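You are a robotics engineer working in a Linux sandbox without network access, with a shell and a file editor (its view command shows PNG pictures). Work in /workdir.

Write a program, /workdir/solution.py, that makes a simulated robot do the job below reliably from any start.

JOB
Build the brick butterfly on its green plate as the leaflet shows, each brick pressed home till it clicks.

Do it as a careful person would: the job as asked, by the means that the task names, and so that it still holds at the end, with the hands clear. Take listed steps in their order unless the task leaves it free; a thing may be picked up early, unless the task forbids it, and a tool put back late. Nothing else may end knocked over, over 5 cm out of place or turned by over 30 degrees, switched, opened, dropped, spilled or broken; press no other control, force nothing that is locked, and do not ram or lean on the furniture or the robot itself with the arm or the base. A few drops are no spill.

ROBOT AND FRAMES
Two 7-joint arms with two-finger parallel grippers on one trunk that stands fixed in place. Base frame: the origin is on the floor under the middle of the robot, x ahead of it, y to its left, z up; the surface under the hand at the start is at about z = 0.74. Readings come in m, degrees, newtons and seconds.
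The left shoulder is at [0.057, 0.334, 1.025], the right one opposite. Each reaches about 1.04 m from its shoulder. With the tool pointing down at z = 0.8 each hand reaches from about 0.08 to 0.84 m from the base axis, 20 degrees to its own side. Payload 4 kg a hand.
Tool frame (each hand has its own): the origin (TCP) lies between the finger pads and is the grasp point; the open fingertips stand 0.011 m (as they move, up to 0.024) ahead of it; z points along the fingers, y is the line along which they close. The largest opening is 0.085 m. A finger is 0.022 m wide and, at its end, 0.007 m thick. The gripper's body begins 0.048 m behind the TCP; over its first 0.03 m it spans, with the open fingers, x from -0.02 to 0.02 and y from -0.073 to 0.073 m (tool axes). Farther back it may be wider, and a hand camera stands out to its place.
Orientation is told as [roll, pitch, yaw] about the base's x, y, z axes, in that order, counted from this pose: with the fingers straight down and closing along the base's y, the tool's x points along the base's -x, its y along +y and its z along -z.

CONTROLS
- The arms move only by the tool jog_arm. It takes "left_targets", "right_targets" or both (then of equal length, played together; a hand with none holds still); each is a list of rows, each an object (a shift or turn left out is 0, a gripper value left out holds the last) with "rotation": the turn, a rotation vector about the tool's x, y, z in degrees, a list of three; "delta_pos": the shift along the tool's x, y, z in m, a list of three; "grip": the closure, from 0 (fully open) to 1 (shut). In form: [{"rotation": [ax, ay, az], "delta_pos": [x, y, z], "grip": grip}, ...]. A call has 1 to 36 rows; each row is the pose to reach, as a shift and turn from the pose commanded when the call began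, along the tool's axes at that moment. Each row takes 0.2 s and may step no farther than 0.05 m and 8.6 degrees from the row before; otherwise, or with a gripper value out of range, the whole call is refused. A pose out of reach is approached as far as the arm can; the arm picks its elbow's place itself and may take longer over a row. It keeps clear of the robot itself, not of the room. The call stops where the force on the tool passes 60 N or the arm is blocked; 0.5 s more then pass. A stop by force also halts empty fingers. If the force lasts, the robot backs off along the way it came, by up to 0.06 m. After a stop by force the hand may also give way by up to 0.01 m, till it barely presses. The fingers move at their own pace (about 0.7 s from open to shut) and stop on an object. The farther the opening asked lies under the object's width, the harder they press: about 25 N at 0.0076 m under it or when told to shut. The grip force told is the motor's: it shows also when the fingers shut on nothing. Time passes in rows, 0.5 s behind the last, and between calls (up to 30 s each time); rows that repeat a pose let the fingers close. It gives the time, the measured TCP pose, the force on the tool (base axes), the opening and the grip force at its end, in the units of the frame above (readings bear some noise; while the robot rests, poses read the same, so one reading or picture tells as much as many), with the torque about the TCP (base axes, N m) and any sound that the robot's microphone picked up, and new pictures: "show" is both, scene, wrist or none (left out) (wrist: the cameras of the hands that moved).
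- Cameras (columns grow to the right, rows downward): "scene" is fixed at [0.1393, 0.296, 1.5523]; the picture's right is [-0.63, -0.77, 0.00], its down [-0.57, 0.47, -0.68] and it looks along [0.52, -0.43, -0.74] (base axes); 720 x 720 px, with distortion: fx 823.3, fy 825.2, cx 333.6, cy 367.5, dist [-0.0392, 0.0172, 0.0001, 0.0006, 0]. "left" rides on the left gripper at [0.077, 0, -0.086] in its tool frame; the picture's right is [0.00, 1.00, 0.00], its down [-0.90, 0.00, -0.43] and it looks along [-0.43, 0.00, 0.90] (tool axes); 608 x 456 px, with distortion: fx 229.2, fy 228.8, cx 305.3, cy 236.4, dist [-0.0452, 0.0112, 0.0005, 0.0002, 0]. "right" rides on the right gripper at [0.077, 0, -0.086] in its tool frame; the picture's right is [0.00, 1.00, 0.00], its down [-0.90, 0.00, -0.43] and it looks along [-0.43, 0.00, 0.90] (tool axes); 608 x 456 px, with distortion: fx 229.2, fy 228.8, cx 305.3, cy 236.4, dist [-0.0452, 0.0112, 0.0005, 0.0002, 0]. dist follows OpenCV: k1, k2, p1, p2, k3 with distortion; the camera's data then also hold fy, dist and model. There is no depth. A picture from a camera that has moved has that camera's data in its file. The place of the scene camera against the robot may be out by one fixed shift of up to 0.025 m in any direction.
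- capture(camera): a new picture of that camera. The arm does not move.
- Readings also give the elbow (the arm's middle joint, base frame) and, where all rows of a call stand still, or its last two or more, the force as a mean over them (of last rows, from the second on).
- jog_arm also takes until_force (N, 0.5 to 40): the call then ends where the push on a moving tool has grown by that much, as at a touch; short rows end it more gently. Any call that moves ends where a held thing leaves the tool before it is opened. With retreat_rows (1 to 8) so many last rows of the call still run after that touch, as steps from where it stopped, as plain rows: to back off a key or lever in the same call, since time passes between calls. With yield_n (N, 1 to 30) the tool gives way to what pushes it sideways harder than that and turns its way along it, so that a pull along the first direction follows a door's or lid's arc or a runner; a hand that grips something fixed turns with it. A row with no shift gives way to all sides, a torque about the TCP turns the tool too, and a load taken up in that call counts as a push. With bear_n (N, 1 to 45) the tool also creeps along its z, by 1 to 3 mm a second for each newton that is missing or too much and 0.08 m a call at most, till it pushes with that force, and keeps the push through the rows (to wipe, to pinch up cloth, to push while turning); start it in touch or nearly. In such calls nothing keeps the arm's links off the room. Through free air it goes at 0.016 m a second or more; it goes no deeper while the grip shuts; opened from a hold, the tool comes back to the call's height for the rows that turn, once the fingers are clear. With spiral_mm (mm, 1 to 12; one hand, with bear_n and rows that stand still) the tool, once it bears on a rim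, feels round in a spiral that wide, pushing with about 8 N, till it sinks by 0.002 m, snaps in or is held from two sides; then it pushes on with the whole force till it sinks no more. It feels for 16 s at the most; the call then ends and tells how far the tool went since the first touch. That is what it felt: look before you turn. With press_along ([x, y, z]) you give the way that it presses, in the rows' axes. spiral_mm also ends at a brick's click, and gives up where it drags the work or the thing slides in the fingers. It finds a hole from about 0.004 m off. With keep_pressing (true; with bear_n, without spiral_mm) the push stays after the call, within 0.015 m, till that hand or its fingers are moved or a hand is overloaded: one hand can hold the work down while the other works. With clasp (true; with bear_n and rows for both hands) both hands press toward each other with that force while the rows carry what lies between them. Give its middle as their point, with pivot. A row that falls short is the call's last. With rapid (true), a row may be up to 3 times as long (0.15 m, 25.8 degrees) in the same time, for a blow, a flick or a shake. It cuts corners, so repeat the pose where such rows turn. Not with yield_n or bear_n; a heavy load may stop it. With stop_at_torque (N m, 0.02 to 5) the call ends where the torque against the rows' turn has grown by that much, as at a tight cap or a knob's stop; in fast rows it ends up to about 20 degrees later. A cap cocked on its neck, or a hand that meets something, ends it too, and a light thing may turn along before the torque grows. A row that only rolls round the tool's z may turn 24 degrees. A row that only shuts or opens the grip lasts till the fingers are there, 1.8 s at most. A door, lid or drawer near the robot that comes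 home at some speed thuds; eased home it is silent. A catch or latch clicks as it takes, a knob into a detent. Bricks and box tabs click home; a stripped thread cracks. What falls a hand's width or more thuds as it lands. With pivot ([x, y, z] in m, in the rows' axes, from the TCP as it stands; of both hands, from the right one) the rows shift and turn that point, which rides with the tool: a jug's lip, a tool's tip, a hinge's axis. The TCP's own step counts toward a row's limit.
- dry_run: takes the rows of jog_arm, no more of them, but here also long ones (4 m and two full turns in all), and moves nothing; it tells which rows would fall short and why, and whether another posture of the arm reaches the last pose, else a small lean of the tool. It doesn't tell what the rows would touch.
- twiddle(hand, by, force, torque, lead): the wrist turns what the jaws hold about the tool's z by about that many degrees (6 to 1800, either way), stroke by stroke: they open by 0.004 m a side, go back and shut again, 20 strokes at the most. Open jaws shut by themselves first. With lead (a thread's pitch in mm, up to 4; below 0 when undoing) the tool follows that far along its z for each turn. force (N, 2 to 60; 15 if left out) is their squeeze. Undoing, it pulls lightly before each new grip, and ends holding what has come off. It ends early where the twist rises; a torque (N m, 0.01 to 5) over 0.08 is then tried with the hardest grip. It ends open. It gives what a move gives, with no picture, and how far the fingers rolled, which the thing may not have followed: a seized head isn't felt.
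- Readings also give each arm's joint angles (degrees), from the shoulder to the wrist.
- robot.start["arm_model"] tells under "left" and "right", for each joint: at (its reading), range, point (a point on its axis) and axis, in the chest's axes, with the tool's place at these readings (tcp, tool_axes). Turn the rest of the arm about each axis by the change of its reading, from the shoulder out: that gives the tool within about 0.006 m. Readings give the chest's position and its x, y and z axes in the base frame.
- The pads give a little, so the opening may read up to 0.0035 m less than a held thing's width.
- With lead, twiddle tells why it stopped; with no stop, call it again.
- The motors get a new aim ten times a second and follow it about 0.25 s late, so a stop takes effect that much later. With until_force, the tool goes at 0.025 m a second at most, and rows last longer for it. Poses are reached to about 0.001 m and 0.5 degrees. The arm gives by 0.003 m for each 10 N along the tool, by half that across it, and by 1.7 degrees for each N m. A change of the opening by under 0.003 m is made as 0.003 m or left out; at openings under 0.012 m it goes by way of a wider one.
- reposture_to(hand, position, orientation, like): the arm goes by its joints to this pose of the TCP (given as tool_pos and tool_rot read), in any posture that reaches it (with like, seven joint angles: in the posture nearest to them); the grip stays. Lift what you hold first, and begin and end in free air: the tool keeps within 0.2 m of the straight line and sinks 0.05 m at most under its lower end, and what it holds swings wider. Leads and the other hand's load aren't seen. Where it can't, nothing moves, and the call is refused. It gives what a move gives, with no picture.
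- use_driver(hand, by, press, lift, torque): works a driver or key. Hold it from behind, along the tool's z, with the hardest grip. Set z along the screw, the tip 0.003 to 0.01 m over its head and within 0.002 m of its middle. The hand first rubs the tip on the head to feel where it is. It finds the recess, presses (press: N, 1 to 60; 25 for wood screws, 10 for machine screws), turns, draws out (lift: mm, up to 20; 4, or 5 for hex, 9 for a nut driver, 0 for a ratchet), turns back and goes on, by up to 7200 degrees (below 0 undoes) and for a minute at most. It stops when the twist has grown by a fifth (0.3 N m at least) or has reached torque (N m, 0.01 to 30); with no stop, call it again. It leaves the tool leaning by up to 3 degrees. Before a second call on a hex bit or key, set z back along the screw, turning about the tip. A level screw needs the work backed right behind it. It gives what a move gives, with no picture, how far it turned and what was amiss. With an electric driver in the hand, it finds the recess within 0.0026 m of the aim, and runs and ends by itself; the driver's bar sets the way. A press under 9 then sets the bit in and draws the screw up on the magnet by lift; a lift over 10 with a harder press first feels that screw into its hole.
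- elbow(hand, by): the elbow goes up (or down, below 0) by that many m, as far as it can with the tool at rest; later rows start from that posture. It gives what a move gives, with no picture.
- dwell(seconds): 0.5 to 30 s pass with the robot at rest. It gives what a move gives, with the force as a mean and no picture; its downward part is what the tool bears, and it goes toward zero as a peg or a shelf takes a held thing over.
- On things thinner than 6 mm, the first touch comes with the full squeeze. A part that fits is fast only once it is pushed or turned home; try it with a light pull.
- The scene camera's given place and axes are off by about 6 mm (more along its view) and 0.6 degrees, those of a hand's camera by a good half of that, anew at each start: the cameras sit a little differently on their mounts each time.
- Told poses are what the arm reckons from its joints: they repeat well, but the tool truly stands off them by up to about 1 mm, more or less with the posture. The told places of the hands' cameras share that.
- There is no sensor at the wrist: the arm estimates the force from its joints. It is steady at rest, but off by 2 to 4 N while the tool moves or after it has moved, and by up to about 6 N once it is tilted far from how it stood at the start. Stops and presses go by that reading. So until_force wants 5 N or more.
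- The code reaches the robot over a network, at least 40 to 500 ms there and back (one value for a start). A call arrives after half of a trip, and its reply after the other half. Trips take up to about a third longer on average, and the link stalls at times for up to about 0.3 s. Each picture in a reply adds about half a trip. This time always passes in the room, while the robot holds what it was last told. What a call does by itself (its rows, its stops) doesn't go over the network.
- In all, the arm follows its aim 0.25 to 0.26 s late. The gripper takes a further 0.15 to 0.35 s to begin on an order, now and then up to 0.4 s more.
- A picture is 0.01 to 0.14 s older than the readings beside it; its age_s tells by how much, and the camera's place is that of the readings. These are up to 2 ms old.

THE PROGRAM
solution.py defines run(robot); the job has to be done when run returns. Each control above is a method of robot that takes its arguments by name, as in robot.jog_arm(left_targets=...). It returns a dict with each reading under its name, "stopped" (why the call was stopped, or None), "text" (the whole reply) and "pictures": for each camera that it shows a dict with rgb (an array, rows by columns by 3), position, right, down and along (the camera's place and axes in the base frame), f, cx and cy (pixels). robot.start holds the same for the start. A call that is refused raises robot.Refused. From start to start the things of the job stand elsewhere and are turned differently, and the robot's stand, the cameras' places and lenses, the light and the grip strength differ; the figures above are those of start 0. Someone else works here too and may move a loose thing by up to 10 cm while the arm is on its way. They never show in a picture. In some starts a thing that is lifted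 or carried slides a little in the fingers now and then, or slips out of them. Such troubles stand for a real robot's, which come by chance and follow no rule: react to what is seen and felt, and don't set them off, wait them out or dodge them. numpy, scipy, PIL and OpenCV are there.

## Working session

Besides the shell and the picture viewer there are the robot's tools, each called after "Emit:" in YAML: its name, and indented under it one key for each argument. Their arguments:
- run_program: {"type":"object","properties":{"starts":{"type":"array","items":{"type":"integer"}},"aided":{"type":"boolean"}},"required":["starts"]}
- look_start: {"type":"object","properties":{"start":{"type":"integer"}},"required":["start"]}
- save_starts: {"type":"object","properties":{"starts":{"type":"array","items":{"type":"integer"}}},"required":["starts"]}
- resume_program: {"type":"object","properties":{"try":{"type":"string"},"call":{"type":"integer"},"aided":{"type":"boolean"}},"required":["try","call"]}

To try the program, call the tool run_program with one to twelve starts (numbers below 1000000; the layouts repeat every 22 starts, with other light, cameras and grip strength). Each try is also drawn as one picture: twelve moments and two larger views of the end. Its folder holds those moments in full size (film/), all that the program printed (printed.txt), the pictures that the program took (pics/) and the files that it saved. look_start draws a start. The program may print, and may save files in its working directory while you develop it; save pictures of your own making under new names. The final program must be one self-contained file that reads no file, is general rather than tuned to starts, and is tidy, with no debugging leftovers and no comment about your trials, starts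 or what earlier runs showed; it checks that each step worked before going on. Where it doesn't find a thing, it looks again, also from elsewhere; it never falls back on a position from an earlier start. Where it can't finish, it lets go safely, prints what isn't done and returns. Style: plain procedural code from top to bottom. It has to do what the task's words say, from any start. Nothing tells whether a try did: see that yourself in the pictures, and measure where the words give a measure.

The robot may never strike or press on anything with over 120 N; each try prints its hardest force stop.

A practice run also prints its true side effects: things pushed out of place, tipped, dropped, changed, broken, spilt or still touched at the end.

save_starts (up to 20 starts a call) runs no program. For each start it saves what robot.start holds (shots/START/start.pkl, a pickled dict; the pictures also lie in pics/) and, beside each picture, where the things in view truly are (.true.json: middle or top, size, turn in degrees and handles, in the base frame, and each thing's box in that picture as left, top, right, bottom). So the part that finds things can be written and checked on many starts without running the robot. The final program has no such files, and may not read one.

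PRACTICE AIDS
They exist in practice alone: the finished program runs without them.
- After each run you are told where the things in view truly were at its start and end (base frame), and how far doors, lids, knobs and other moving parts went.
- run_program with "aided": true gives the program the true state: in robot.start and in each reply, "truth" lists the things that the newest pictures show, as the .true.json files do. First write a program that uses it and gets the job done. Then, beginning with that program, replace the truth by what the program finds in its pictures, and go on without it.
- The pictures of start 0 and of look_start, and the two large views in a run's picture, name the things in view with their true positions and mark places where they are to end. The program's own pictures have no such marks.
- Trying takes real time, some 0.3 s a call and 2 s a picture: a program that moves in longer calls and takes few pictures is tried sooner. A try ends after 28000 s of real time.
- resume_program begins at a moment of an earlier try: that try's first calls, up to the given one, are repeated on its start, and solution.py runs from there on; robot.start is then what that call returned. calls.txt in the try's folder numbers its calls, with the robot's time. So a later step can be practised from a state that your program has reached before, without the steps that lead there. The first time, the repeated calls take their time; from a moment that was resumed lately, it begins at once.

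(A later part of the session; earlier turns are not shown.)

```bash
cd /workdir/dev; cat p4_move.py p5_survey.py p6_find.py
```

```text
def tool(s, hand):
    R = Rotation.from_euler("xyz", s.reading[hand + "_tool_rot"], degrees=True).as_matrix()
    return frame(s.reading[hand + "_tool_pos"], R @ np.diag([-1.0, 1.0, -1.0]))


def bearing(s, hand, p):
    d = p[:2] - s.shoulder[hand][:2]
    return np.degrees(np.arctan2(d[1], d[0]))


def radius(s, hand, p):
    return norm(p[..., :2] - s.shoulder[hand][:2], axis=-1)


def heading_of(T):
    return np.degrees(np.arctan2(T[0, 1], -T[1, 1]))


def reachable(s, hand, T):
    return norm(T[:3, 3] - WRIST * T[:3, 2] - s.shoulder[hand]) < REACH + 0.005


def path(s, hand, goals, step):
    """Poses one row apart through the goals; the wrist turns the way that keeps it off its stop."""
    poses, A = [], s.aim[hand]
    ha = nearest(heading_of(A), bearing(s, hand, A[:3, 3]) + s.wrist_sign[hand] * s.reading[hand + "_joint angles"][6])
    for B in goals:
        hb = nearest(heading_of(B), bearing(s, hand, B[:3, 3]))
        ta, tb = (frame(R=(turn("z", -h) @ T)[:3, :3]) for h, T in ((ha, A), (hb, B)))
        tilt, shift = six(inv(ta) @ tb), B[:3, 3] - A[:3, 3]
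        angle = np.hypot(hb - ha, np.degrees(norm(tilt)))
        n = max(1, int(np.ceil(max(norm(shift) / step, angle / 8))))
        for k in np.arange(1, n + 1) / n:
            poses.append(flat(*(A[:3, 3] + k * shift), ha + k * (hb - ha)) @ ta @ nudge(k * tilt))
        A, ha = B, hb
    return poses


def listen(s, reply):
    """Keep count of the bricks that are home: each clicks as it seats, and pops if it comes loose again."""
    sounds = reply.get("heard") or ""
    s.clicks += sounds.count("click") - sounds.count("pop")


def move(s, hand, *goals, step=0.04, rest=1, opening=None, **options):
    """Move through the goals. Returns whether the hand got there without being stopped or falling short."""
    poses = path(s, hand, goals, step)
    poses += [poses[-1] if poses else s.aim[hand]] * rest
    while poses:
        back = inv(s.aim[hand])
        steps = [six(back @ T) for T in poses[:36]]
        count = next((k for k, v in enumerate(steps) if norm(v[3:]) > 2.9), len(steps))
        rows = [{"delta_pos": v[:3].tolist(), "rotation": np.degrees(v[3:]).tolist()} for v in steps[:count]]
        if opening is not None:
            rows[0]["grip"] = float(np.clip(1 - opening / FULL_OPENING, 0, 1))
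        s.aim[hand], poses = poses[count - 1], poses[count:]
        s.reading = s.robot.jog_arm(**{hand + "_targets": rows}, **options)
        listen(s, s.reading)
        note(s, hand)  #dbg
        off = six(inv(s.aim[hand]) @ tool(s, hand))
        in_air = bool(goals) and not options
        if s.reading["stopped"] or in_air and (norm(off[:3]) > 0.002 or norm(off[3:]) > 0.02):
            s.aim[hand] = tool(s, hand)
            return False
        if in_air:
            s.aim[hand] = s.aim[hand] @ nudge(0.2 * off)
    return True


def sink(s, hand, z, past=0.0, force=7, step=0.005):
    """Lower the hand to the height z or so far past it, or till it meets something. Returns its height above z."""
    move(s, hand, raised(s.aim[hand], z - past - s.aim[hand][2, 3]), step=step, until_force=force)
    return tool(s, hand)[2, 3] - z


def lift(s, hand, dz, step=0.01):
    move(s, hand, raised(s.aim[hand], dz), step=step)


def set_fingers(s, hand, opening):
    move(s, hand, opening=opening, rest=2)
    return s.reading[hand + "_width"]


def drawn_in(s, hand, T):
    """The nearest place to T where the hand may turn any way."""
    p, shoulder = T[:3, 3].copy(), s.shoulder[hand]
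    p[:2] = shoulder[:2] + (p - shoulder)[:2] * min(1, REACH / radius(s, hand, p))
    p[1] = np.clip(p[1], -0.55, 0.55)
    return frame(p, T[:3, :3])


def cruising_height(s, stops):
    """The lowest height at which the hand and its load pass safely over all that stands along the way."""
    line = cKDTree(np.vstack([np.linspace(A[:2, 3], B[:2, 3], 40) for A, B in zip(stops, stops[1:])]))
    points, hang = standing(s), 0.032
    width = 0.08 + 0.15 * max(norm(T[:2, 2]) for T in stops)
    top = points[line.query(points[:, :2])[0] < width, 2].max(initial=s.table + BODY + STUD_HEIGHT)
    if s.held is not None:
        hang = max(hang, *(T[2, 3] - apply(T @ s.held.T, hull_points(s.held.brick.kind))[:, 2].min() for T in stops))
    return top + hang + (0.018 if s.lost is None else 0.05)


def travel(s, hand, goal, opening=None):
    """Go to a pose, after the other hand has made room. Gives up if the hand loses its load."""
    if s.working not in (None, hand):
        park(s, s.working)
    s.working = hand
    for _ in range(3):
        stops = [s.aim[hand], drawn_in(s, hand, s.aim[hand]), drawn_in(s, hand, goal), goal]
        z = cruising_height(s, stops)
        route = [raised(T, max(0, z - T[2, 3])) for T in stops]
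        if move(s, hand, *route, goal, step=0.04 if s.held is None else 0.022, opening=opening, rest=2):
            return True
        if s.held is not None:
            set_fingers(s, hand, 0)
            if not holding(s, s.held):
                break
    return False


def park(s, hand):
    x, y, _ = s.shoulder[hand]
    s.working = None
    travel(s, hand, hand_pose(x + 0.36, 1.35 * y, s.table + 0.26, 0))
    s.working = None


def look(s, hand):
    reply = s.robot.capture(camera=hand)
    listen(s, reply)
    picture = reply["pictures"][hand]
    view = make_view(s, hand, picture)
    keep(s, hand, view, picture, reply)  #dbg
    return view


def leaned(s, hand, point, heading, ahead, leans=(0, 15, 25, 35, 45)):
    """The most upright pose within reach that has the point so far ahead of the TCP, or None."""
    poses = (hand_pose(*point, heading, lean) @ frame((0, 0, -ahead)) for lean in leans)
    return next((T for T in poses if reachable(s, hand, T)), None)
def patches(mask, bridge=1):
    numbers, count = ndimage.label(ndimage.binary_dilation(mask, iterations=bridge))
    numbers[~mask] = 0
    return [np.nonzero(numbers == k + 1) for k in range(count)]


def filled(mask):
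    hull = cv2.convexHull(cv2.findNonZero(np.uint8(mask)))
    return cv2.fillConvexPoly(np.zeros(mask.shape, np.uint8), hull, 1) > 0


def map_table(s, views):
    """Find the table's front edge, the leaflet, and roughly the plate, in a plan pieced together from the pictures."""
    grid = floor_grid(np.arange(0.4, 1.06, CELL), np.arange(-0.85, 0.6, CELL), s.table + PLATE)
    layers = np.array([label_at(view, grid) for view in views])
    slant = np.array([norm(grid[..., :2] - view.T[:2, 3], axis=-1) for view in views])
    labels = np.take_along_axis(layers, (slant + (layers == HIDDEN)).argmin(0)[None], 0)[0]
    middle = labels[:, np.abs(grid[0, :, 1]) < 0.3]
    s.front = grid[np.argmax((middle == WOOD).sum(1) > 0.4 * middle.shape[1]), 0, 0]
    printed = (labels == GREEN) & (grid[..., 0] > 0.9) & (np.abs(grid[..., 1]) < 0.45)
    sheet = np.zeros_like(printed)
    for cells in patches(labels > GREY, 2) if printed.any() else []:
        x, y = grid[cells][:, :2].T
        if len(x) > 30 and x.max() > 0.98 and x.min() > 0.75 and abs(y.mean() - np.median(grid[printed][:, 1])) < 0.36:
            sheet[cells] = True
    if sheet.any():
        columns = sheet.any(0)
        slope, offset = theilslopes(grid[sheet.argmax(0)[columns], 0, 0], grid[0, columns, 1], method="joint")[:2]
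        sheet = filled(sheet & (grid[..., 0] > slope * grid[..., 1] + offset - 0.006))
    s.sheet = grid[sheet][:, :2]
    green = patches((labels == GREEN) & ~sheet & (grid[..., 0] > s.front), 2)
    square = [cells for cells in green if 0.008 < len(cells[0]) * CELL ** 2 < 0.032]
    s.dbg_labels = labels  #dbg
    return grid[max(square, key=lambda cells: len(cells[0]))].mean(0)[:2] if square else None


def colour_patches(s, view, colour, centre, radius):
    """Brick-sized patches of a colour around a place, as points at half a brick's height."""
    span = np.arange(-radius, radius, CELL)
    grid = floor_grid(centre[0] + span, centre[1] + span, s.table + 0.012)
    least, most = (0.5e-4, 7e-4) if colour in (RED, WHITE) else (2.5e-4, 50e-4)
    mask = ndimage.binary_opening(label_at(view, grid) == colour, np.ones((2, 2)))
    return [grid[cells] for cells in patches(mask) if least < len(cells[0]) * CELL ** 2 < most]


def middle_of(points):
    return (points.min(0) + points.max(0)) / 2


def find_bricks(s, views):
    """Loose bricks on the table, each from the picture that shows it most nearly from above."""
    found, bricks = [], []
    taken = cKDTree(np.vstack([s.sheet, footprint("plate", s.plate)]))
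    for view in views:
        for colour in (BLACK, WHITE, PURPLE, PINK, RED, ORANGE, YELLOW):
            for points in colour_patches(s, view, colour, view.T[:2, 3], 0.3):
                middle = middle_of(points)
                slant = norm(middle[:2] - view.T[:2, 3])
                ring = label_at(view, middle + circle(norm(points - middle, axis=1).max() + 0.01, 40))
                if (slant < 0.27 and s.front < middle[0] < 1.0 and np.mean(ring == WOOD) > 0.35
                        and taken.query(middle[:2])[0] > 0.008):
                    small = len(points) * CELL ** 2 < (1.5e-4 if colour in (RED, WHITE) else 7e-4)
                    found.append((slant + 0.3 * small + 0.3 * np.mean(ring == HIDDEN) + (colour == WHITE) + 0.1 * (colour in (BLACK, YELLOW)), colour, points))
    for _, colour, points in sorted(found, key=lambda item: item[0]):
        at = middle_of(points)[:2]
        if all(norm(other.cells - at, axis=1).min() > 0.012 and norm(points[:, :2] - other.at, axis=1).min() > 0.006
               for other in bricks):
            bricks.append(SimpleNamespace(colour=colour, kind=None, T=None, at=at, cells=points[:, :2],
                                          top=s.table + BODY + STUD_HEIGHT))
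    return bricks


def footprint(kind, T):
    """Points spread over the ground that a part covers."""
    a, b = (np.linspace(-1, 1, 4 * n + 1) * (n * PITCH / 2 - GAP) for n in STUDS[kind])
    return apply(T, floor_grid(a, b, 0).reshape(-1, 3))[:, :2]
def model_parts(s):
    return [("plate", np.eye(4))] + [(place.kind, place.T) for place in s.built]


def model_height(s):
    return max(T[2, 3] + hull_points(kind)[:, 2].max() for kind, T in model_parts(s))


def covered_by(s, view, places, margin):
    """Mask of the pixels in and so near to these bricks of the model."""
    mask = np.zeros(view.labels.shape, bool)
    for place in places:
        mask |= outline(view, apply(s.plate @ place.T, hull_points(place.kind)))
    return ndimage.binary_dilation(mask, iterations=margin)


def misfits(s, view, T, others=()):
    """How many cells of the plate, and of a ring around it, show another colour than the model has there."""
    cells = floor_grid(*[(np.arange(12) - 5.5) * PITCH] * 2, 0).reshape(-1, 1, 3)
    spots = (cells + circle(0.004, 4)).reshape(-1, 3)
    wanted = np.where(np.abs(spots).max(1) < 5 * PITCH, GREEN, WOOD)
    spots[wanted == GREEN, 2] = PLATE
    for place in s.built:
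        local = apply(inv(place.T), spots)[:, :2]
        inside = np.all(np.abs(local) < np.array(STUDS[place.kind]) * PITCH / 2, axis=1)
        drop = local[inside, 0].clip(0) * (BODY - LIP) / PITCH * (place.kind == "slope")
        wanted[inside], spots[inside, 2] = place.colour, place.T[2, 3] + BODY - drop
    points = apply(T, spots)
    seen = unobstructed(view, points, [(kind, T @ local) for kind, local in model_parts(s)] + list(others))
    labels = label_at(view, points)
    wrong = np.where(wanted == WOOD, labels == GREEN,
                     (labels != wanted) & ((labels >= GREEN) | (labels == WOOD) & (wanted == GREEN)))
    excused = (wanted == ORANGE) & (labels == YELLOW) | (labels == (s.lost.colour if s.lost else HIDDEN))
    return int(np.sum((wrong & seen & ~excused).reshape(-1, 4).all(1)))


def track_plate(s, view, T, others=()):
    """The plate's pose in a picture, from a guess that is within a few millimetres; None if it isn't there."""
    parts = model_parts(s)
    model = visible_edges(view, parts, T, others)
    if len(model[0]) < 100:
        return None
    few = [column[::max(1, len(column) // 250)] for column in model]
    if view.calibrated:
        guesses, sigma = [T @ turn("z", yaw) for yaw in (-3, -1.5, 0, 1.5, 3)], (0.005, 0.005, 0.0005, 0.003, 0.003, 0.05)
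    else:
        guesses = [frame(k * (T - view.T)[:3, 3]) @ T for k in np.arange(-0.06, 0.061, 0.015)]
        sigma = (0.01, 0.01, 0.01, 0.02, 0.02, 0.05)
    span = np.arange(-0.006, 0.0061, 0.0012)
    T = best_of(view, few, [guess @ frame((x, y, 0)) for guess in guesses for x in span for y in span])
    T, share = fit([(view, visible_edges(view, parts, T, others))], T, sigma)
    wrong = misfits(s, view, T, others)
    say("  plate", show(T), "share %.2f" % share, "wrong", wrong)  #dbg
    mark(view, visible_edges(view, parts, T, others), T)  #dbg
    return T if share > 0.45 and wrong <= 4 else None


def level(s, T):
    return flat(T[0, 3], T[1, 3], s.table, yaw_of(T))


def find_plate(s, view, near, yaw, others=()):
    """The plate's pose from its green outline; of its four turns, the one that suits the bricks on it and `yaw`."""
    span, side = np.arange(-0.22, 0.22, 0.001), 10 * PITCH
    grid = floor_grid(near[0] + span, near[1] + span, s.table + PLATE)
    green = ndimage.binary_opening(label_at(view, grid) == GREEN)
    pieces = sorted((np.float32(grid[cells][:, :2]) for cells in patches(green, 2) if len(cells[0]) > 40), key=len)[::-1]
    for points in pieces[:3]:
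        for piece in pieces:
            if max(cv2.minAreaRect(np.vstack([points, piece]))[1]) < 1.08 * side:
                points = np.vstack([points, piece])
        centre, size, angle = cv2.minAreaRect(points)
        if min(size) < 0.6 * side:
            continue
        xs, ys = ([0] if length > 0.95 * side else np.array([-0.5, 0.5]) * (side - length) for length in size)
        poses = [flat(*centre, s.table, angle) @ flat(x, y, 0, nearest(angle, yaw, 90) - angle + more)
                 for more in (0, 90, -90, 180) for x in xs for y in ys]
        for guess in sorted(poses, key=lambda T: misfits(s, view, T, others))[:len(xs) * len(ys)]:
            T = track_plate(s, view, guess, others)
            if T is not None:
                return T
    return None


def overview(s, near, yaw):
    """Look down on the plate, from more than one place if need be, and note where it lies."""
    hand = s.builder
    for back, side, height in ((0.085, 0, 0.13), (0.1, 0.04, 0.2), (0.12, -0.06, 0.24)):
        travel(s, hand, drawn_in(s, hand, hand_pose(near[0] - back, near[1] + side, s.table + height, 0, 25)))
        view = look(s, hand)
        T = find_plate(s, view, near, yaw)
        if T is not None:
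            s.plate = level(s, T)
            return view
    return None


def survey(s):
    """Look the whole table over from above, and note the plate and the loose bricks."""
    views, near, far = [], (0.5, 20), (0.68, 30)
    sway = 0.03 * (s.surveys % 3 - 1) * (s.surveys > 0)
    s.surveys += 1
    for hand, stops in (("left", [(near, 0.08), (far, 0.08), (far, 0.3), (near, 0.3)]),
                        ("right", [(near, -0.34), (near, -0.52), (far, -0.52), (far, -0.34), (far, -0.13), (near, -0.13)])):
        for (x, lean), y in stops:
            travel(s, hand, hand_pose(x, y + sway, s.table + 0.22, 0, lean), opening=FULL_OPENING)
            views.append(look(s, hand))
    centre = map_table(s, views)
    if centre is None:
        return False
    s.builder = s.builder or min(s.shoulder, key=lambda hand: radius(s, hand, centre))
    if overview(s, centre, 0 if s.plate is None else yaw_of(s.plate)) is None:
        return False
    for view in views:
        view.labels[covered_by(s, view, s.built, 4 if view.calibrated else 12)] = HIDDEN
    s.loose = find_bricks(s, views)
    s.span = min([b.at[1] for b in s.loose] + [s.span[0]]), max([b.at[1] for b in s.loose] + [s.span[1]])
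    say("survey", len(s.loose), "front", s.front, *["%s %d,%d" % (LABELS[b.colour], *b.at * 1000) for b in s.loose])  #dbg
    return True


def stud_contrast(view, tops):
    """How clearly a stud's rim shows at each of these points."""
    rims = [tops[..., None, :] + circle(radius, 12) for radius in (0.0018, (STUD_RADIUS + HOLE_RADIUS) / 2, 0.0055)]
    hole, rim, beside = (sample(view.image, project(view, points)).mean(-1) for points in rims)
    return (np.clip(rim - hole, -30, 30) + np.clip(rim - beside, -30, 30)).mean(-1) / 2 * (label_at(view, tops) != HIDDEN)


def colour_worth(view, colour):
    """For each pixel, how much it speaks for a brick of that colour."""
    worth = np.full(len(LABELS), -1, np.float32)
    worth[[HIDDEN, GREY, EDGE, BLACK, WHITE]] = 0, 0.2, 0.1, 0, 0.3
    worth[YELLOW] = 0.5 if colour == ORANGE else -1
    worth[colour] = 1
    return worth[view.labels]


def rough_matches(view, colour, kind, at):
    """For each turn of a brick, the pose near that point which best suits the colour and the studs in the picture."""
    span, middle = np.arange(-0.04, 0.0401, 0.001), at + (0, 0, BODY / 2)
    studs = stud_contrast(view, at + floor_grid(span, span, BODY + STUD_HEIGHT))
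    studs = np.minimum(studs / max(0.8 * studs.max(), 2), 1) - 0.3
    shifts = floor_grid(span[22:-22], span[22:-22], 0).reshape(-1, 3)
    per_metre = (project(view, middle + np.eye(3)[:2] * 1e-3) - project(view, middle)) / 1e-3
    margin, matches = 400, []
    picture = np.pad(colour_worth(view, colour), margin)
    du, dv = np.round(shifts[:, :2] @ per_metre).astype(int).T
    for yaw in [0] if kind == "round" else np.arange(0, SYMMETRY[kind], 5):
        uv = project(view, apply(flat(*at, yaw), hull_points(kind))).clip(-100, np.array(view.labels.shape[::-1]) + 100)
        (u, v), (w, h) = uv.min(0).astype(int) + margin, np.ptp(uv, axis=0).astype(int) + 2
        hull = cv2.convexHull(np.int32((uv + margin - (u, v)) * 16))
        stencil = cv2.fillConvexPoly(np.zeros((h, w), np.float32), hull, 1, cv2.LINE_8, 4)
        window = picture[v + dv.min():v + h + dv.max(), u + du.min():u + w + du.max()]
        cover = cv2.matchTemplate(window, stencil, cv2.TM_CCORR)[dv - dv.min(), du - du.min()] / abs(np.linalg.det(per_metre))
        tops = (shifts[:, None] + apply(turn("z", yaw), stud_tops(kind)))[..., :2]
        score = cover / 4e-4 + ndimage.map_coordinates(studs, (tops.T - span[0]) / 0.001, order=1).sum(0)
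        k = score.argmax()
        matches.append(SimpleNamespace(score=score[k], cover=cover[k], T=flat(*at + shifts[k], yaw)))
    return matches


def identify(s, view, colour, at):
    """The kind and pose of the upright brick of that colour at about that place, or None."""
    readings = []
    for kind in sorted({place.kind for place in s.places if place.colour == colour}):
        matches, part = rough_matches(view, colour, kind, np.r_[at, s.table]), [(kind, np.eye(4))]
        first = max(range(len(matches)), key=lambda k: matches[k].score)
        for k in range(first, first + len(matches), 18):
            match = max((matches[j % len(matches)] for j in range(k - 3, k + 4)), key=lambda match: match.score)
            model = visible_edges(view, part, match.T)
            if len(model[0]) < 10:
                continue
            span = np.arange(-0.002, 0.0021, 0.001)
            T = best_of(view, model, [match.T @ flat(x, y, 0, yaw) for x in span for y in span for yaw in (0, -4, 4)])
            sigma = (0.005, 0.005, 0.001, 0.004, 0.004, 1e-4 if kind == "round" else 0.2)
            T, share = fit([(view, visible_edges(view, part, T))], T, sigma)
            readings.append(SimpleNamespace(kind=kind, T=T, cover=match.cover, share=share,
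                                            studs=stud_contrast(view, apply(T, stud_tops(kind)))))
    if not readings:
        return None
    clear = max(max(r.studs.mean() for r in readings), 2)
    for r in readings:
        r.score = np.sum(np.minimum(r.studs / clear, 1) - 0.4) + 4 * r.share + r.cover / 4e-4
        if r.kind == "slope":
            r.score -= stud_contrast(view, apply(r.T, stud_tops("2x2")[2:])).min().clip(0) / clear
    best = max(readings, key=lambda r: r.score)
    say("  identify", LABELS[colour], *["| %s %s sc %.1f cov %.1f sh %.2f st %s" % (r.kind, show(r.T)[[0, 1, 2, 5]].round(1), r.score, r.cover * 1e4, r.share, r.studs.round().astype(int)) for r in sorted(readings, key=lambda r: -r.score)[:2]])  #dbg
    mark(view, visible_edges(view, [(best.kind, np.eye(4))], best.T), best.T)  #dbg
    cover = best.cover / (np.prod(STUDS[best.kind]) * PITCH ** 2)
    return best if best.share > (0.7 if cover > 0.4 else 0.8) and cover > -0.3 and best.studs.min() > 1.5 else None


def note_brick(s, brick, kind, T):
    brick.tipped = T[2, 2] < np.cos(np.radians(5)) or T[2, 3] > s.table + 0.003
    brick.kind, brick.T = kind, T if brick.tipped else level(s, T)
    layers = np.linspace(0, BODY + STUD_HEIGHT, 6 if brick.tipped else 1)
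    brick.cells = np.vstack([footprint(kind, brick.T @ frame((0, 0, z))) for z in layers])
    brick.at, brick.top = brick.cells.mean(0), apply(brick.T, hull_points(kind))[:, 2].max()


def inspect(s, hand, brick, heading):
    """Look at a loose brick from close by, and note its kind and pose. Returns whether it is there."""
    pose = leaned(s, hand, (*brick.at, s.table + 0.012), heading, 0.065)
    if pose is None or not travel(s, hand, pose @ frame((-0.02, 0, 0)), opening=FULL_OPENING):
        return False
    seen = identify(s, look(s, hand), brick.colour, brick.at)
    if seen is not None:
        note_brick(s, brick, seen.kind, seen.T)
    return seen is not None


def calibrate(s, hand):
    """Find how a hand's camera really sits on its mount. The building hand looks at the plate from several sides;
    the other one compares what it sees with what the building hand saw."""
    ahead, sights = bearing(s, hand, s.plate[:3, 3]), []
    if hand == s.builder:
        stands = [(-0.02, 0.03, 0.11, 90), (-0.06, -0.03, 0.1, 0), (-0.02, 0.03, 0.09, 0), (-0.02, -0.03, 0.11, -90)]
        poses = [drawn_in(s, hand, flat(*s.plate[:3, 3], ahead) @ hand_pose(*stand)) for stand in stands]
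    else:
        poses = [leaned(s, hand, s.plate[:3, 3], ahead, away, (25, 35, 45, 55)) for away in (0.14, 0.18, 0.22, 0.26)]
        poses = [T for T in poses if T is not None][:1]
    for pose in poses:
        travel(s, hand, pose, opening=FULL_OPENING)
        view = look(s, hand)
        T = find_plate(s, view, s.plate[:2, 3], yaw_of(s.plate))
        if T is None:
            return False
        sights.append((view.T, inv(view.T) @ T))
    free = hand == s.builder

    def errors(x):
        plate = inv(s.plate @ flat(x[6], x[7], 0, x[8])) if free else inv(s.plate)
        misses = [six(plate @ camera @ nudge(x[:6]) @ seen) * np.repeat([1000, 200], 3) for camera, seen in sights]
        return np.r_[np.ravel(misses), x[:3] * 50, x[3:6] * 30]

    x = least_squares(errors, np.zeros(9), x_scale=[0.001] * 8 + [1]).x
    say("calibration", hand, x[:3] * 1000, np.degrees(x[3:6]), "worst", np.abs(errors(x)).max())  #dbg
    if np.abs(errors(x)).max() > 1.5:
        return False
    s.mount[hand], s.plate = nudge(x[:6]), s.plate @ flat(x[6], x[7], 0, x[8])
    s.calibrated.append(hand)
    return True
```

```bash
cd /workdir/dev; cat p7_stray.py p8_handle.py
```

```text
def standing(s, without=None):
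    """Points on top of the loose bricks and of the model."""
    tops = [(brick.cells, brick.top) for brick in s.loose if brick is not without]
    if s.plate is not None:
        tops += [(footprint(kind, s.plate @ T), s.table + T[2, 3] + hull_points(kind)[:, 2].max()) for kind, T in model_parts(s)]
    return np.vstack([np.zeros((0, 3))] + [np.c_[points, np.full(len(points), z)] for points, z in tops])


def obstacles(s, without=None):
    """Points on top of all that stands on the table, and along the limits of the room that is known to be free."""
    sheet = s.sheet[::7]
    tops = [(sheet + (height * np.tan(np.radians(30)), 0), height + 0.01) for height in (0, 0.03, 0.06, 0.1, 0.15)]
    tops += [(np.c_[np.arange(0.4, 1, 0.01), np.full(60, y)], 0.3) for y in (s.span[0] - 0.1, s.span[1] + 0.1)]
    return np.vstack([standing(s, without)] + [np.c_[points, np.full(len(points), s.table + height)] for points, height in tops])


def clearance(s, points, G, opening):
    """The gap between the points and all that the hand sweeps on its way straight down to G."""
    body = [(x, y, z) for x in (-0.042, 0.042) for y in (-0.06, 0.06) for z in (-0.08, -0.25)]
    camera = [(x, y, z) for x in (0, 0.105) for y in (-0.035, 0.035) for z in (-0.07, -0.13)]
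    solids = [apply(G, np.array(solid)) for solid in finger_solids(opening) + [body, camera]]
    near = points[norm(points[:, :2] - G[:2, 3], axis=1) < 0.25]
    gap = min(0.01, np.vstack(solids[2:])[:, 2].min() - s.table)
    for solid in solids:
        planes = ConvexHull(np.vstack([solid, solid + (0, 0, 0.4)])).equations
        gap = min(gap, (near @ planes[:, :3].T + planes[:, 3]).max(1).min(initial=1))
    return gap


def look_around(s, hand, point, nearest_distance):
    """Pictures of a point from four sides, or as far round as the arm reaches, with room under the hand."""
    views, points = [], obstacles(s)
    for side in (-135, -45, 45, 135):
        poses = (leaned(s, hand, point, bearing(s, hand, point) + side * share, nearest_distance + more)
                 for share in (1, 0.7, 0.4) for more in (0, 0.025, 0.05, 0.08))
        poses = (T @ frame((0.02, 0, 0)) for T in poses if T is not None)
        pose = next((T for T in poses if reachable(s, hand, T) and clearance(s, points, T, FULL_OPENING) > 0.009), None)
        if pose is not None and travel(s, hand, pose, opening=FULL_OPENING):
            views.append(look(s, hand))
    return views


def unexplained(s, view, colour):
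    """For each pixel, how much it speaks for a brick of that colour that isn't part of the model."""
    worth = colour_worth(view, colour)
    alike = covered_by(s, view, [place for place in s.built if place.colour == colour], 2)
    worth[covered_by(s, view, s.built, 2) & (view.labels != colour)] *= 0.25
    worth[alike & (worth > 0)] = 0
    return worth


def doubts(s, at):
    """How often a brick has been looked for or reached for in vain at about that place."""
    return (norm(np.reshape(s.doubts, (-1, 2)) - np.asarray(at)[..., None, :2], axis=-1) < 0.015).sum(-1)


def likeliest_spot(s, views, worths, size, centre, span):
    """The point near the centre where all the pictures show a patch of that size, and how clearly they do."""
    steps = np.arange(-span, span, 0.003)
    top = model_height(s) if norm(centre[:2] - s.plate[:2, 3]) < 0.13 else 0
    points = np.vstack([floor_grid(centre[0] + steps, centre[1] + steps, s.table + z).reshape(-1, 3)
                        for z in np.arange(0.007, top + 0.028, 0.003)])
    score = 0
    for view, worth in zip(views, worths):
        blurred = cv2.GaussianBlur(worth, (0, 0), 0.25 * size * view.focal[0] / norm(centre - view.T[:3, 3]))
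        score += ndimage.map_coordinates(blurred, project(view, points).T[::-1], order=1) / len(views)
    best = np.argmax(score - (0.2 * doubts(s, points) if span > 0.05 else 0))
    return points[best], score[best]


def silhouette_score(views, worths, points):
    """How much area, in square centimetres, speaks for a body with these corners, on average over the pictures."""
    total = 0
    for view, worth in zip(views, worths):
        uv = project(view, points).clip(0, np.array(worth.shape[::-1]) - 2)
        (u, v), (w, h) = uv.min(0).astype(int), np.ptp(uv, axis=0).astype(int) + 2
        window = worth[v:v + h, u:u + w]
        stencil = cv2.fillConvexPoly(np.zeros_like(window), cv2.convexHull(np.int32((uv - (u, v)) * 16)), 1, cv2.LINE_8, 4)
        total += np.vdot(window, stencil) * (100 * norm(points[0] - view.T[:3, 3]) / view.focal[0]) ** 2
    return total / len(views)


def lying_poses(s, views, worths, kind, spot):
    """Different ways in which a brick at that spot may lie to give the silhouettes in the pictures."""
    middle = frame(-middle_of(hull_points(kind)))
    hull = apply(middle, hull_points(kind))

    def score(T):
        points = apply(T, hull)
        return silhouette_score(views, worths, points) - 1000 * max(0, s.table - 0.001 - points[:, 2].min())

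    turns = Rotation.from_quat(DICE.normal(size=(300 + 7 * SYMMETRY[kind], 4))).as_matrix()
    starts = [frame((*spot[:2], max(spot[2], s.table - (hull @ R[2]).min())), R) for R in turns]
    tried = []
    for T in sorted(starts, key=score, reverse=True):
        if len(tried) >= 14 * 360 / SYMMETRY[kind]:
            break
        if all(np.vdot(T[:3, :3], R) < 1 + 2 * np.cos(np.radians(35)) for R in tried):
            tried += [(T @ turn("z", yaw))[:3, :3] for yaw in range(0, 360, SYMMETRY[kind])]
            best = score(T)
            for step in np.geomspace(1, 0.2, 160):
                trial = T @ nudge(step * DICE.normal(size=6) * np.repeat([0.0015, 0.12], 3))
                value = score(trial)
                if value > best:
                    T, best = trial, value
            yield T @ middle


def make_out(s, views, colour, kinds, near):
    """The kind and pose of a brick that lies any way up near that point, or None."""
    worths, readings = [unexplained(s, view, colour) for view in views], []
    others = [(kind, s.plate @ T) for kind, T in model_parts(s)]
    for kind in kinds:
        spot, clear = likeliest_spot(s, views, worths, 0.018 if kind == "round" else 0.03, near, 0.024)
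        for T in lying_poses(s, views, worths, kind, spot) if clear > 0.1 else []:
            for _ in range(2):
                sights = [(view, visible_edges(view, [(kind, np.eye(4))], T, others)) for view in views]
                T, share = fit(sights, T, np.repeat([0.002, 0.1], 3))
            marks = np.concatenate([np.zeros(0)] + [np.tanh(edge_contrast(view, model, T) / 12) for view, model in sights if len(model[0])])
            cover = silhouette_score(views, worths, apply(T, hull_points(kind)))
            readings.append(SimpleNamespace(kind=kind, T=T, share=share, cover=cover,
                                            score=np.sum(marks - 0.35) / (4 * len(views)) + cover + 5 * share))
    readings.sort(key=lambda reading: -reading.score)
    say("  make out", LABELS[colour], *["| %s %s up %s sc %.1f cov %.1f sh %.2f" % (r.kind, (apply(r.T, np.array([0, 0, 0.0116])) * 1000).round(), r.T[:3, 2], r.score, r.cover, r.share) for r in readings[:3]])  #dbg
    if not readings or readings[0].share < 0.5 or readings[0].cover < 0.5:
        return None
    [mark(view, visible_edges(view, [(readings[0].kind, np.eye(4))], readings[0].T, others), readings[0].T) for view in views]  #dbg
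    return readings[0]


def study(s, hand, brick):
    """Look at a loose brick from all sides, and note its kind and how it lies. Returns whether it is there."""
    near = np.r_[brick.at, brick.top - 0.012]
    kinds = sorted({brick.kind or place.kind for place in s.places[len(s.built):] if place.colour == brick.colour})
    views = look_around(s, hand, near, 0.065)
    say("  study", LABELS[brick.colour], kinds, near * 1000, len(views))  #dbg
    seen = make_out(s, views, brick.colour, kinds, near) if len(views) > 1 else None
    if seen is not None:
        note_brick(s, brick, seen.kind, seen.T)
    return seen is not None


def search_plate(s):
    """Look for the lost brick on the plate and the model. If it lies there, it is listed with the loose ones."""
    brick, centre = s.lost, s.plate[:3, 3]
    views = look_around(s, s.builder, centre, model_height(s) + 0.09)
    worths = [unexplained(s, view, brick.colour) for view in views]
    for _ in range(2 if views else 0):
        spot, clear = likeliest_spot(s, views, worths, 0.018 if brick.kind == "round" else 0.03, centre, 0.115)
        say("  search plate", spot * 1000, "%.2f" % clear)  #dbg
        if clear < 0.25 or np.abs(apply(inv(s.plate), spot)[:2]).max() > 5 * PITCH + 0.025:
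            break
        brick.at, brick.top = spot[:2], spot[2] + 0.012
        if study(s, s.builder, brick):
            s.loose = [other for other in s.loose if other.colour != brick.colour or norm(other.at - brick.at) > 0.025] + [brick]
            return
        s.doubts += [spot[:2]] * 3
    s.lost = None
def grip_width(kind, axis):
    return 2 * STUD_RADIUS if axis == "studs" else STUDS[kind][axis != "x"] * PITCH - 2 * GAP


def strain(s, hand, G):
    """How near a pose comes to the wrist's stop, from 0 (far from it) to 1."""
    return (abs(nearest(heading_of(G) - bearing(s, hand, G[:3, 3]), 0)) / 180) ** 4


def with_room(s, points, hand, G, width, cost):
    """The grip at G with the opening that suits the room there best, or None."""
    grips = []
    for play in (0.008, 0.005, 0.003):
        gap = clearance(s, points, G, width + 2 * play)
        if gap > 0.001:
            grips.append(SimpleNamespace(hand=hand, G=G, width=width, opening=width + 2 * play,
                                         cost=cost + (0.008 - play) * 150 + max(0, 0.005 - gap) * 150))
    return min(grips, key=lambda grip: grip.cost, default=None)


def building_pose(brick, place, heading):
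    """Where the upright hand stands to take a brick for that place; it leaves the brick's lower part free."""
    tips = {"studs": (-PITCH / 2, 0, BODY + 0.0003), "high": (0, 0, 0.0105)}.get(place.grip, (0, 0, 0.0082))
    return hand_pose(*apply(brick.T, np.array(tips)) + (0, 0, fingertip(grip_width(brick.kind, place.grip))), heading)


def building_grip(s, brick, place, about=None):
    """The easiest grip on an upright brick that suits its place, at about that heading if one is given; or None."""
    hand, points, grips = s.builder, obstacles(s, brick), []
    first = yaw_of(brick.T) + (90 if place.grip in ("x", "studs") else 0)
    for heading in first + np.arange(0, 360, min(180, SYMMETRY[brick.kind])):
        G = building_pose(brick, place, heading)
        if reachable(s, hand, G) and strain(s, hand, G) < 0.6 and (about is None or abs(nearest(heading - about, 0)) < 12):
            cost = strain(s, hand, G) + (brick.kind == "slope") * strain(s, hand, s.plate @ place.T @ inv(brick.T) @ G)
            grips.append(with_room(s, points, hand, G, grip_width(brick.kind, place.grip), cost))
    return min(filter(None, grips), key=lambda grip: grip.cost, default=None)


def skew(kind, closing):
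    """How far fingers that close along this direction of a brick are from lying flat on two of its sides."""
    x, y, z = np.degrees(np.arccos(np.abs(closing).clip(0, 1)))
    return min(90 - z, z + 15) if kind == "round" else min(x + 15 * (kind == "slope"), y, z + 15)


def upright_lean(T):
    """The lean of the hand at which a brick that is held like this stands upright."""
    return nearest(np.degrees(np.arctan2(T[0, 2], -T[2, 2])), 20)


def moving_grip(s, brick):
    """The easiest grip of either hand on a brick that lies any way up, by which it can best be turned upright."""
    points, options, best = obstacles(s, brick), [], None
    centre = apply(brick.T, np.array([0, 0, BODY / 2]))
    headings = [np.degrees(np.arctan2(y, x)) + more for x, y, z in brick.T[:3, :3].T if abs(z) < 0.7 for more in (90, -90)]
    for hand in s.shoulder:
        for heading in headings + list(range(0, 360, 20)):
            for lean in (-30, -15, 0, 15, 25, 35, 45):
                G = hand_pose(*centre, heading, lean)
                T = inv(G) @ brick.T
                unturned = 100 if abs(T[1, 2]) > 0.5 else abs(upright_lean(T) - np.clip(upright_lean(T), -15, 60))
                cost = skew(brick.kind, T[1, :3]) / 15 + unturned / 20 + abs(lean) / 45 + 0.8 * (hand != s.builder)
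                extent = apply(T, hull_points(brick.kind))[:, 1]
                for depth, more in ((0.008, 0), (0.003, 0.4), (-0.002, 1)):
                    pose = G @ frame((0, middle_of(extent), depth - fingertip(np.ptp(extent))))
                    pose = raised(pose, max(0, s.table + 0.0025 - apply(pose, finger_solids(np.ptp(extent))[0])[:, 2].min()))
                    if reachable(s, hand, pose) and strain(s, hand, pose) < 0.6:
                        options.append((cost + more + strain(s, hand, pose), hand, pose, np.ptp(extent)))
    for cost, hand, pose, width in sorted(options, key=lambda option: option[0]):
        if best is not None and best.cost < cost:
            break
        best = min(filter(None, (best, with_room(s, points, hand, pose, width, cost + doubts(s, brick.at) * DICE.random()))),
                   key=lambda grip: grip.cost, default=None)
    return best


def holding(s, held):
    return abs(s.reading[held.hand + "_width"] - held.width) < 0.004


def strike_off(s, brick):
    s.loose = [other for other in s.loose if other is not brick]


def grasp(s, brick, grip, T):
    """Go down on a brick that lies at T, shut the fingers and lift it. Returns whether the hand holds it."""
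    hand, G = grip.hand, grip.G
    short = sink(s, hand, G[2, 3])
    width = set_fingers(s, hand, 0) if short < 0.003 else 0
    say("  pick", hand, show(G), "short %.1f" % (short * 1000), "width", width, "of %.4f" % grip.width, s.reading[hand + "_finger_force"])  #dbg
    if not grip.width / 2 < width < grip.width + 0.004:
        set_fingers(s, hand, grip.opening)
        lift(s, hand, 0.04)
        s.doubts.append(brick.at)
        brick.T = None
        return False
    strike_off(s, brick)
    s.held = SimpleNamespace(hand=hand, brick=brick, width=width, opening=grip.opening, T=inv(raised(G, short)) @ T)
    s.lost = None if brick is s.lost else s.lost
    lift(s, hand, 0.035)
    return True


def pick(s, brick, place, heading):
    """Take a brick for that place, after a close look at it from that side. Returns whether the hand holds it."""
    hand = s.builder
    if not inspect(s, hand, brick, heading):
        brick.T = None
    grip = building_grip(s, brick, place, heading) if brick.T is not None and brick.kind == place.kind else None
    if grip is None:
        s.doubts.append(brick.at)
        return False
    G = grip.G
    move(s, hand, raised(G, max(0.03, s.aim[hand][2, 3] - G[2, 3])), raised(G, 0.024), opening=grip.opening, rest=4)
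    return grasp(s, brick, grip, flat(*brick.T[:3, 3], heading_of(G)) if brick.kind == "round" else brick.T)


def free_spots(s, size, near, keep_out=()):
    """Places on the table with room for a thing of that radius; first come roomy ones within the builder's reach."""
    spots = floor_grid(np.arange(s.front + 0.035, 0.8, 0.008), np.arange(*s.span, 0.008), s.table).reshape(-1, 3)
    room = cKDTree(np.vstack([obstacles(s)[:, :2], *keep_out])).query(spots[:, :2])[0] - size
    beyond = np.maximum(0, radius(s, s.builder, spots) - (REACH - 0.015))
    cost = (40 * np.maximum(0, 0.022 - room) + 6 * np.maximum(0, 0.035 - room) + 0.5 * (beyond > 0) + 3 * beyond
            + 0.3 * norm(spots[:, :2] - near, axis=1) + 3 * np.maximum(0, 0.16 - norm(spots - s.plate[:3, 3], axis=1)))
    return [spots[k] for k in np.argsort(cost) if room[k] > 0.006]


def resting_pose(s, held, keep_out):
    """A tool pose that sets the held brick down with room around it, as nearly upright as the hand can lean."""
    hand, points, hull = held.hand, obstacles(s), apply(held.T, hull_points(held.brick.kind))
    solid, wanted = np.vstack([hull, *finger_solids(held.width)[:2]]), upright_lean(held.T) * (abs(held.T[1, 2]) < 0.5)
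    size = norm(corners(held.brick.kind)[:, :2], axis=1).max() + 0.01 * held.brick.tipped
    spots = free_spots(s, size, s.aim[hand][:2, 3], keep_out)
    for lean in dict.fromkeys(np.clip(wanted, (-30, -15, 0), (65, 55, 40))):
        for spot in spots[:60] + spots[60::12]:
            for more in (0, 30, -30, 60, -60, 90):
                G = hand_pose(0, 0, 0, bearing(s, hand, spot) + more, lean)
                G = frame(spot - (*apply(G, middle_of(hull))[:2], apply(G, solid)[:, 2].min())) @ G
                if reachable(s, hand, G) and clearance(s, points, G, held.opening) > 0.003:
                    return G
    return None


def note_loss(s):
    lift(s, s.held.hand, 0.03)
    s.lost, s.held, s.stale = s.held.brick, None, True


def put_down(s, keep_out=()):
    """Set the held brick on a free part of the table and let go."""
    held, brick, hand = s.held, s.held.brick, s.held.hand
    for _ in range(4):
        G = resting_pose(s, held, keep_out)
        if G is None:
            break
        travel(s, hand, raised(G, 0.03))
        short = sink(s, hand, G[2, 3], past=0.006 if brick.tipped else 0.001) if holding(s, held) else 0
        say("  put down", show(G), "lean %.0f" % upright_lean(inv(G)), "short %.1f" % (short * 1000))  #dbg
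        if not holding(s, held):
            return note_loss(s)
        if short < 0.012:
            was_tipped = brick.tipped
            note_brick(s, brick, brick.kind, raised(s.aim[hand], G[2, 3] - s.aim[hand][2, 3]) @ held.T)
            brick.T = None if was_tipped or brick.tipped else brick.T
            s.loose.append(brick)
            set_fingers(s, hand, held.opening)
            s.held = None
            return lift(s, hand, 0.04)
        lift(s, hand, 0.02)
        keep_out, s.stale = [*keep_out, footprint("2x3", G @ held.T)], True
    raise Stuck("there is no free place on the table")


def ready(s, hand):
    s.stale = s.stale or hand not in s.calibrated and not calibrate(s, hand)
    return not s.stale


def examine(s, brick):
    """Make sure that the brick's kind and pose are known; one that isn't where it was seen is struck off."""
    hand = s.builder if radius(s, s.builder, brick.at) < 0.8 else min(s.shoulder, key=lambda h: radius(s, h, brick.at))
    if brick.T is None and ready(s, hand):
        on_plate = np.abs(apply(inv(s.plate), np.r_[brick.at, 0])[:2]).max() < 5 * PITCH + 0.005
        if (on_plate or not inspect(s, hand, brick, bearing(s, hand, brick.at))) and not study(s, hand, brick):
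            strike_off(s, brick)
            s.doubts.append(brick.at)
            s.stale = True
    return brick.T is not None


def ferry(s, brick, keep_out=()):
    """Move a brick to a free place near the building hand, turning it upright. Returns whether it has room for a grip."""
    grip = moving_grip(s, brick)
    say("ferry", LABELS[brick.colour], brick.kind, brick.at, "TIPPED" if brick.tipped else "", grip and (grip.hand, "%.0f" % upright_lean(inv(grip.G)), "%.3f %.2f" % (grip.opening, grip.cost)))  #dbg
    if grip is not None and ready(s, grip.hand):
        above = raised(grip.G, max(0.024, brick.top + 0.032 - grip.G[2, 3]))
        if not travel(s, grip.hand, above, opening=grip.opening):
            s.doubts.append(brick.at)
        elif grasp(s, brick, grip, brick.T):
            put_down(s, [*keep_out, brick.cells])
    return grip is not None


def shift_aside(s, brick, keep_out=()):
    """Move a brick away, or else the neighbour that keeps the fingers from it."""
    if examine(s, brick) and not ferry(s, brick, keep_out):
        s.doubts.append(brick.at)
        near = [other for other in s.loose if other is not brick and norm(other.at - brick.at) < 0.09]
        any(not examine(s, other) or ferry(s, other, keep_out) for other in sorted(near, key=lambda b: norm(b.at - brick.at)))


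def fetch(s, place):
    """Take the next step toward holding a brick as that place needs it. Returns whether the building hand does."""
    bricks = [b for b in s.loose if b.colour == place.colour and b.kind in (None, place.kind)]
    if not bricks:
        s.lost, s.stale = s.lost or SimpleNamespace(colour=place.colour, kind=place.kind), True
        return False
    brick = min(bricks, key=lambda b: radius(s, s.builder, b.at) + doubts(s, b.at))
    if not examine(s, brick) or brick.kind != place.kind:
        return False
    grip = None if brick.tipped or doubts(s, brick.at) % 3 == 2 else building_grip(s, brick, place)
    if grip is None:
        shift_aside(s, brick)
    return grip is not None and pick(s, brick, place, heading_of(grip.G))


def resurvey(s):
    s.stale = False
    if s.surveys > 24 or not any(survey(s) for _ in range(3)):
        raise Stuck("the plate or a brick can't be found")
    if s.lost is not None:
        search_plate(s)


def furthest_place(s, T):
    return radius(s, s.builder, apply(T, np.array([place.T[:3, 3] for place in s.places[len(s.built):]]))).max()


def swept(s, shift):
    return np.vstack([footprint("plate", s.plate)[::3] + k * shift for k in np.linspace(0, 1, 2 + int(norm(shift) / 0.02))])


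def in_the_way(s, shift):
    area = cKDTree(swept(s, shift))
    return [brick for brick in s.loose if area.query(brick.cells)[0].min() < (0.014 if shift.any() else 0.007)]


def needed_shift(s):
    """How the plate is best moved for the hand to build on it upright."""
    if furthest_place(s, s.plate) < REACH + 0.005:
        return np.zeros(2)
    shifts = floor_grid(np.arange(-0.24, 0.01, 0.01), np.arange(-0.2, 0.2, 0.02), 0).reshape(-1, 3)
    edge = apply(s.plate, corners("plate"))[:, 0].min() - s.front
    shifts = [v[:2] for v in shifts if edge + v[0] > 0.01 and furthest_place(s, frame(v) @ s.plate) < REACH - 0.01]
    if not shifts:
        raise Stuck("the plate can't be brought within reach")
    return min(sorted(shifts, key=norm)[:60], key=lambda v: norm(v) + 0.05 * len(in_the_way(s, v)))


def slide_plate(s, shift):
    """Press the plate flat with the fingertips on its free rows, and draw it along the table."""
    hand, top = s.builder, apply(s.plate, np.array([-4.3 * PITCH, 0, PLATE + STUD_HEIGHT]))
    poses = [leaned(s, hand, top, heading, fingertip(0.04)) for heading in (yaw_of(s.plate), bearing(s, hand, top))]
    G = next((T for T in poses if T is not None), None)
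    if G is not None:
        G = raised(G, top[2] - apply(G, finger_solids(0.04)[0])[:, 2].min())
        travel(s, hand, raised(G, 0.025), opening=0.04)
        if abs(sink(s, hand, G[2, 3], past=0.01, step=0.003)) < 0.005:
            pressed = raised(s.aim[hand], -0.004)
            move(s, hand, pressed, frame((*shift, 0)) @ pressed, step=0.005, until_force=30)
        lift(s, hand, 0.04)
    s.stale = s.stale or overview(s, s.plate[:2, 3] + shift, yaw_of(s.plate)) is None


def plate_ready(s):
    """Take the next step toward a plate that is clear of loose bricks and within reach. Returns whether it was so."""
    shift = needed_shift(s)
    blocking = [brick for brick in in_the_way(s, shift) if shift.any() or doubts(s, brick.at) < 4]
    if blocking:
        say("clear the way", shift, len(blocking))  #dbg
        brick = min(blocking, key=lambda b: doubts(s, b.at) - norm(b.at - s.plate[:2, 3]))
        if brick.T is None:
            examine(s, brick)
        else:
            shift_aside(s, brick, [swept(s, shift)])
    elif shift.any():
        before = s.plate[:2, 3]
        s.stale = overview(s, before, yaw_of(s.plate)) is None or norm(s.plate[:2, 3] - before) > 0.01
        if not s.stale:
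            slide_plate(s, shift)
    return not blocking and not shift.any()
```

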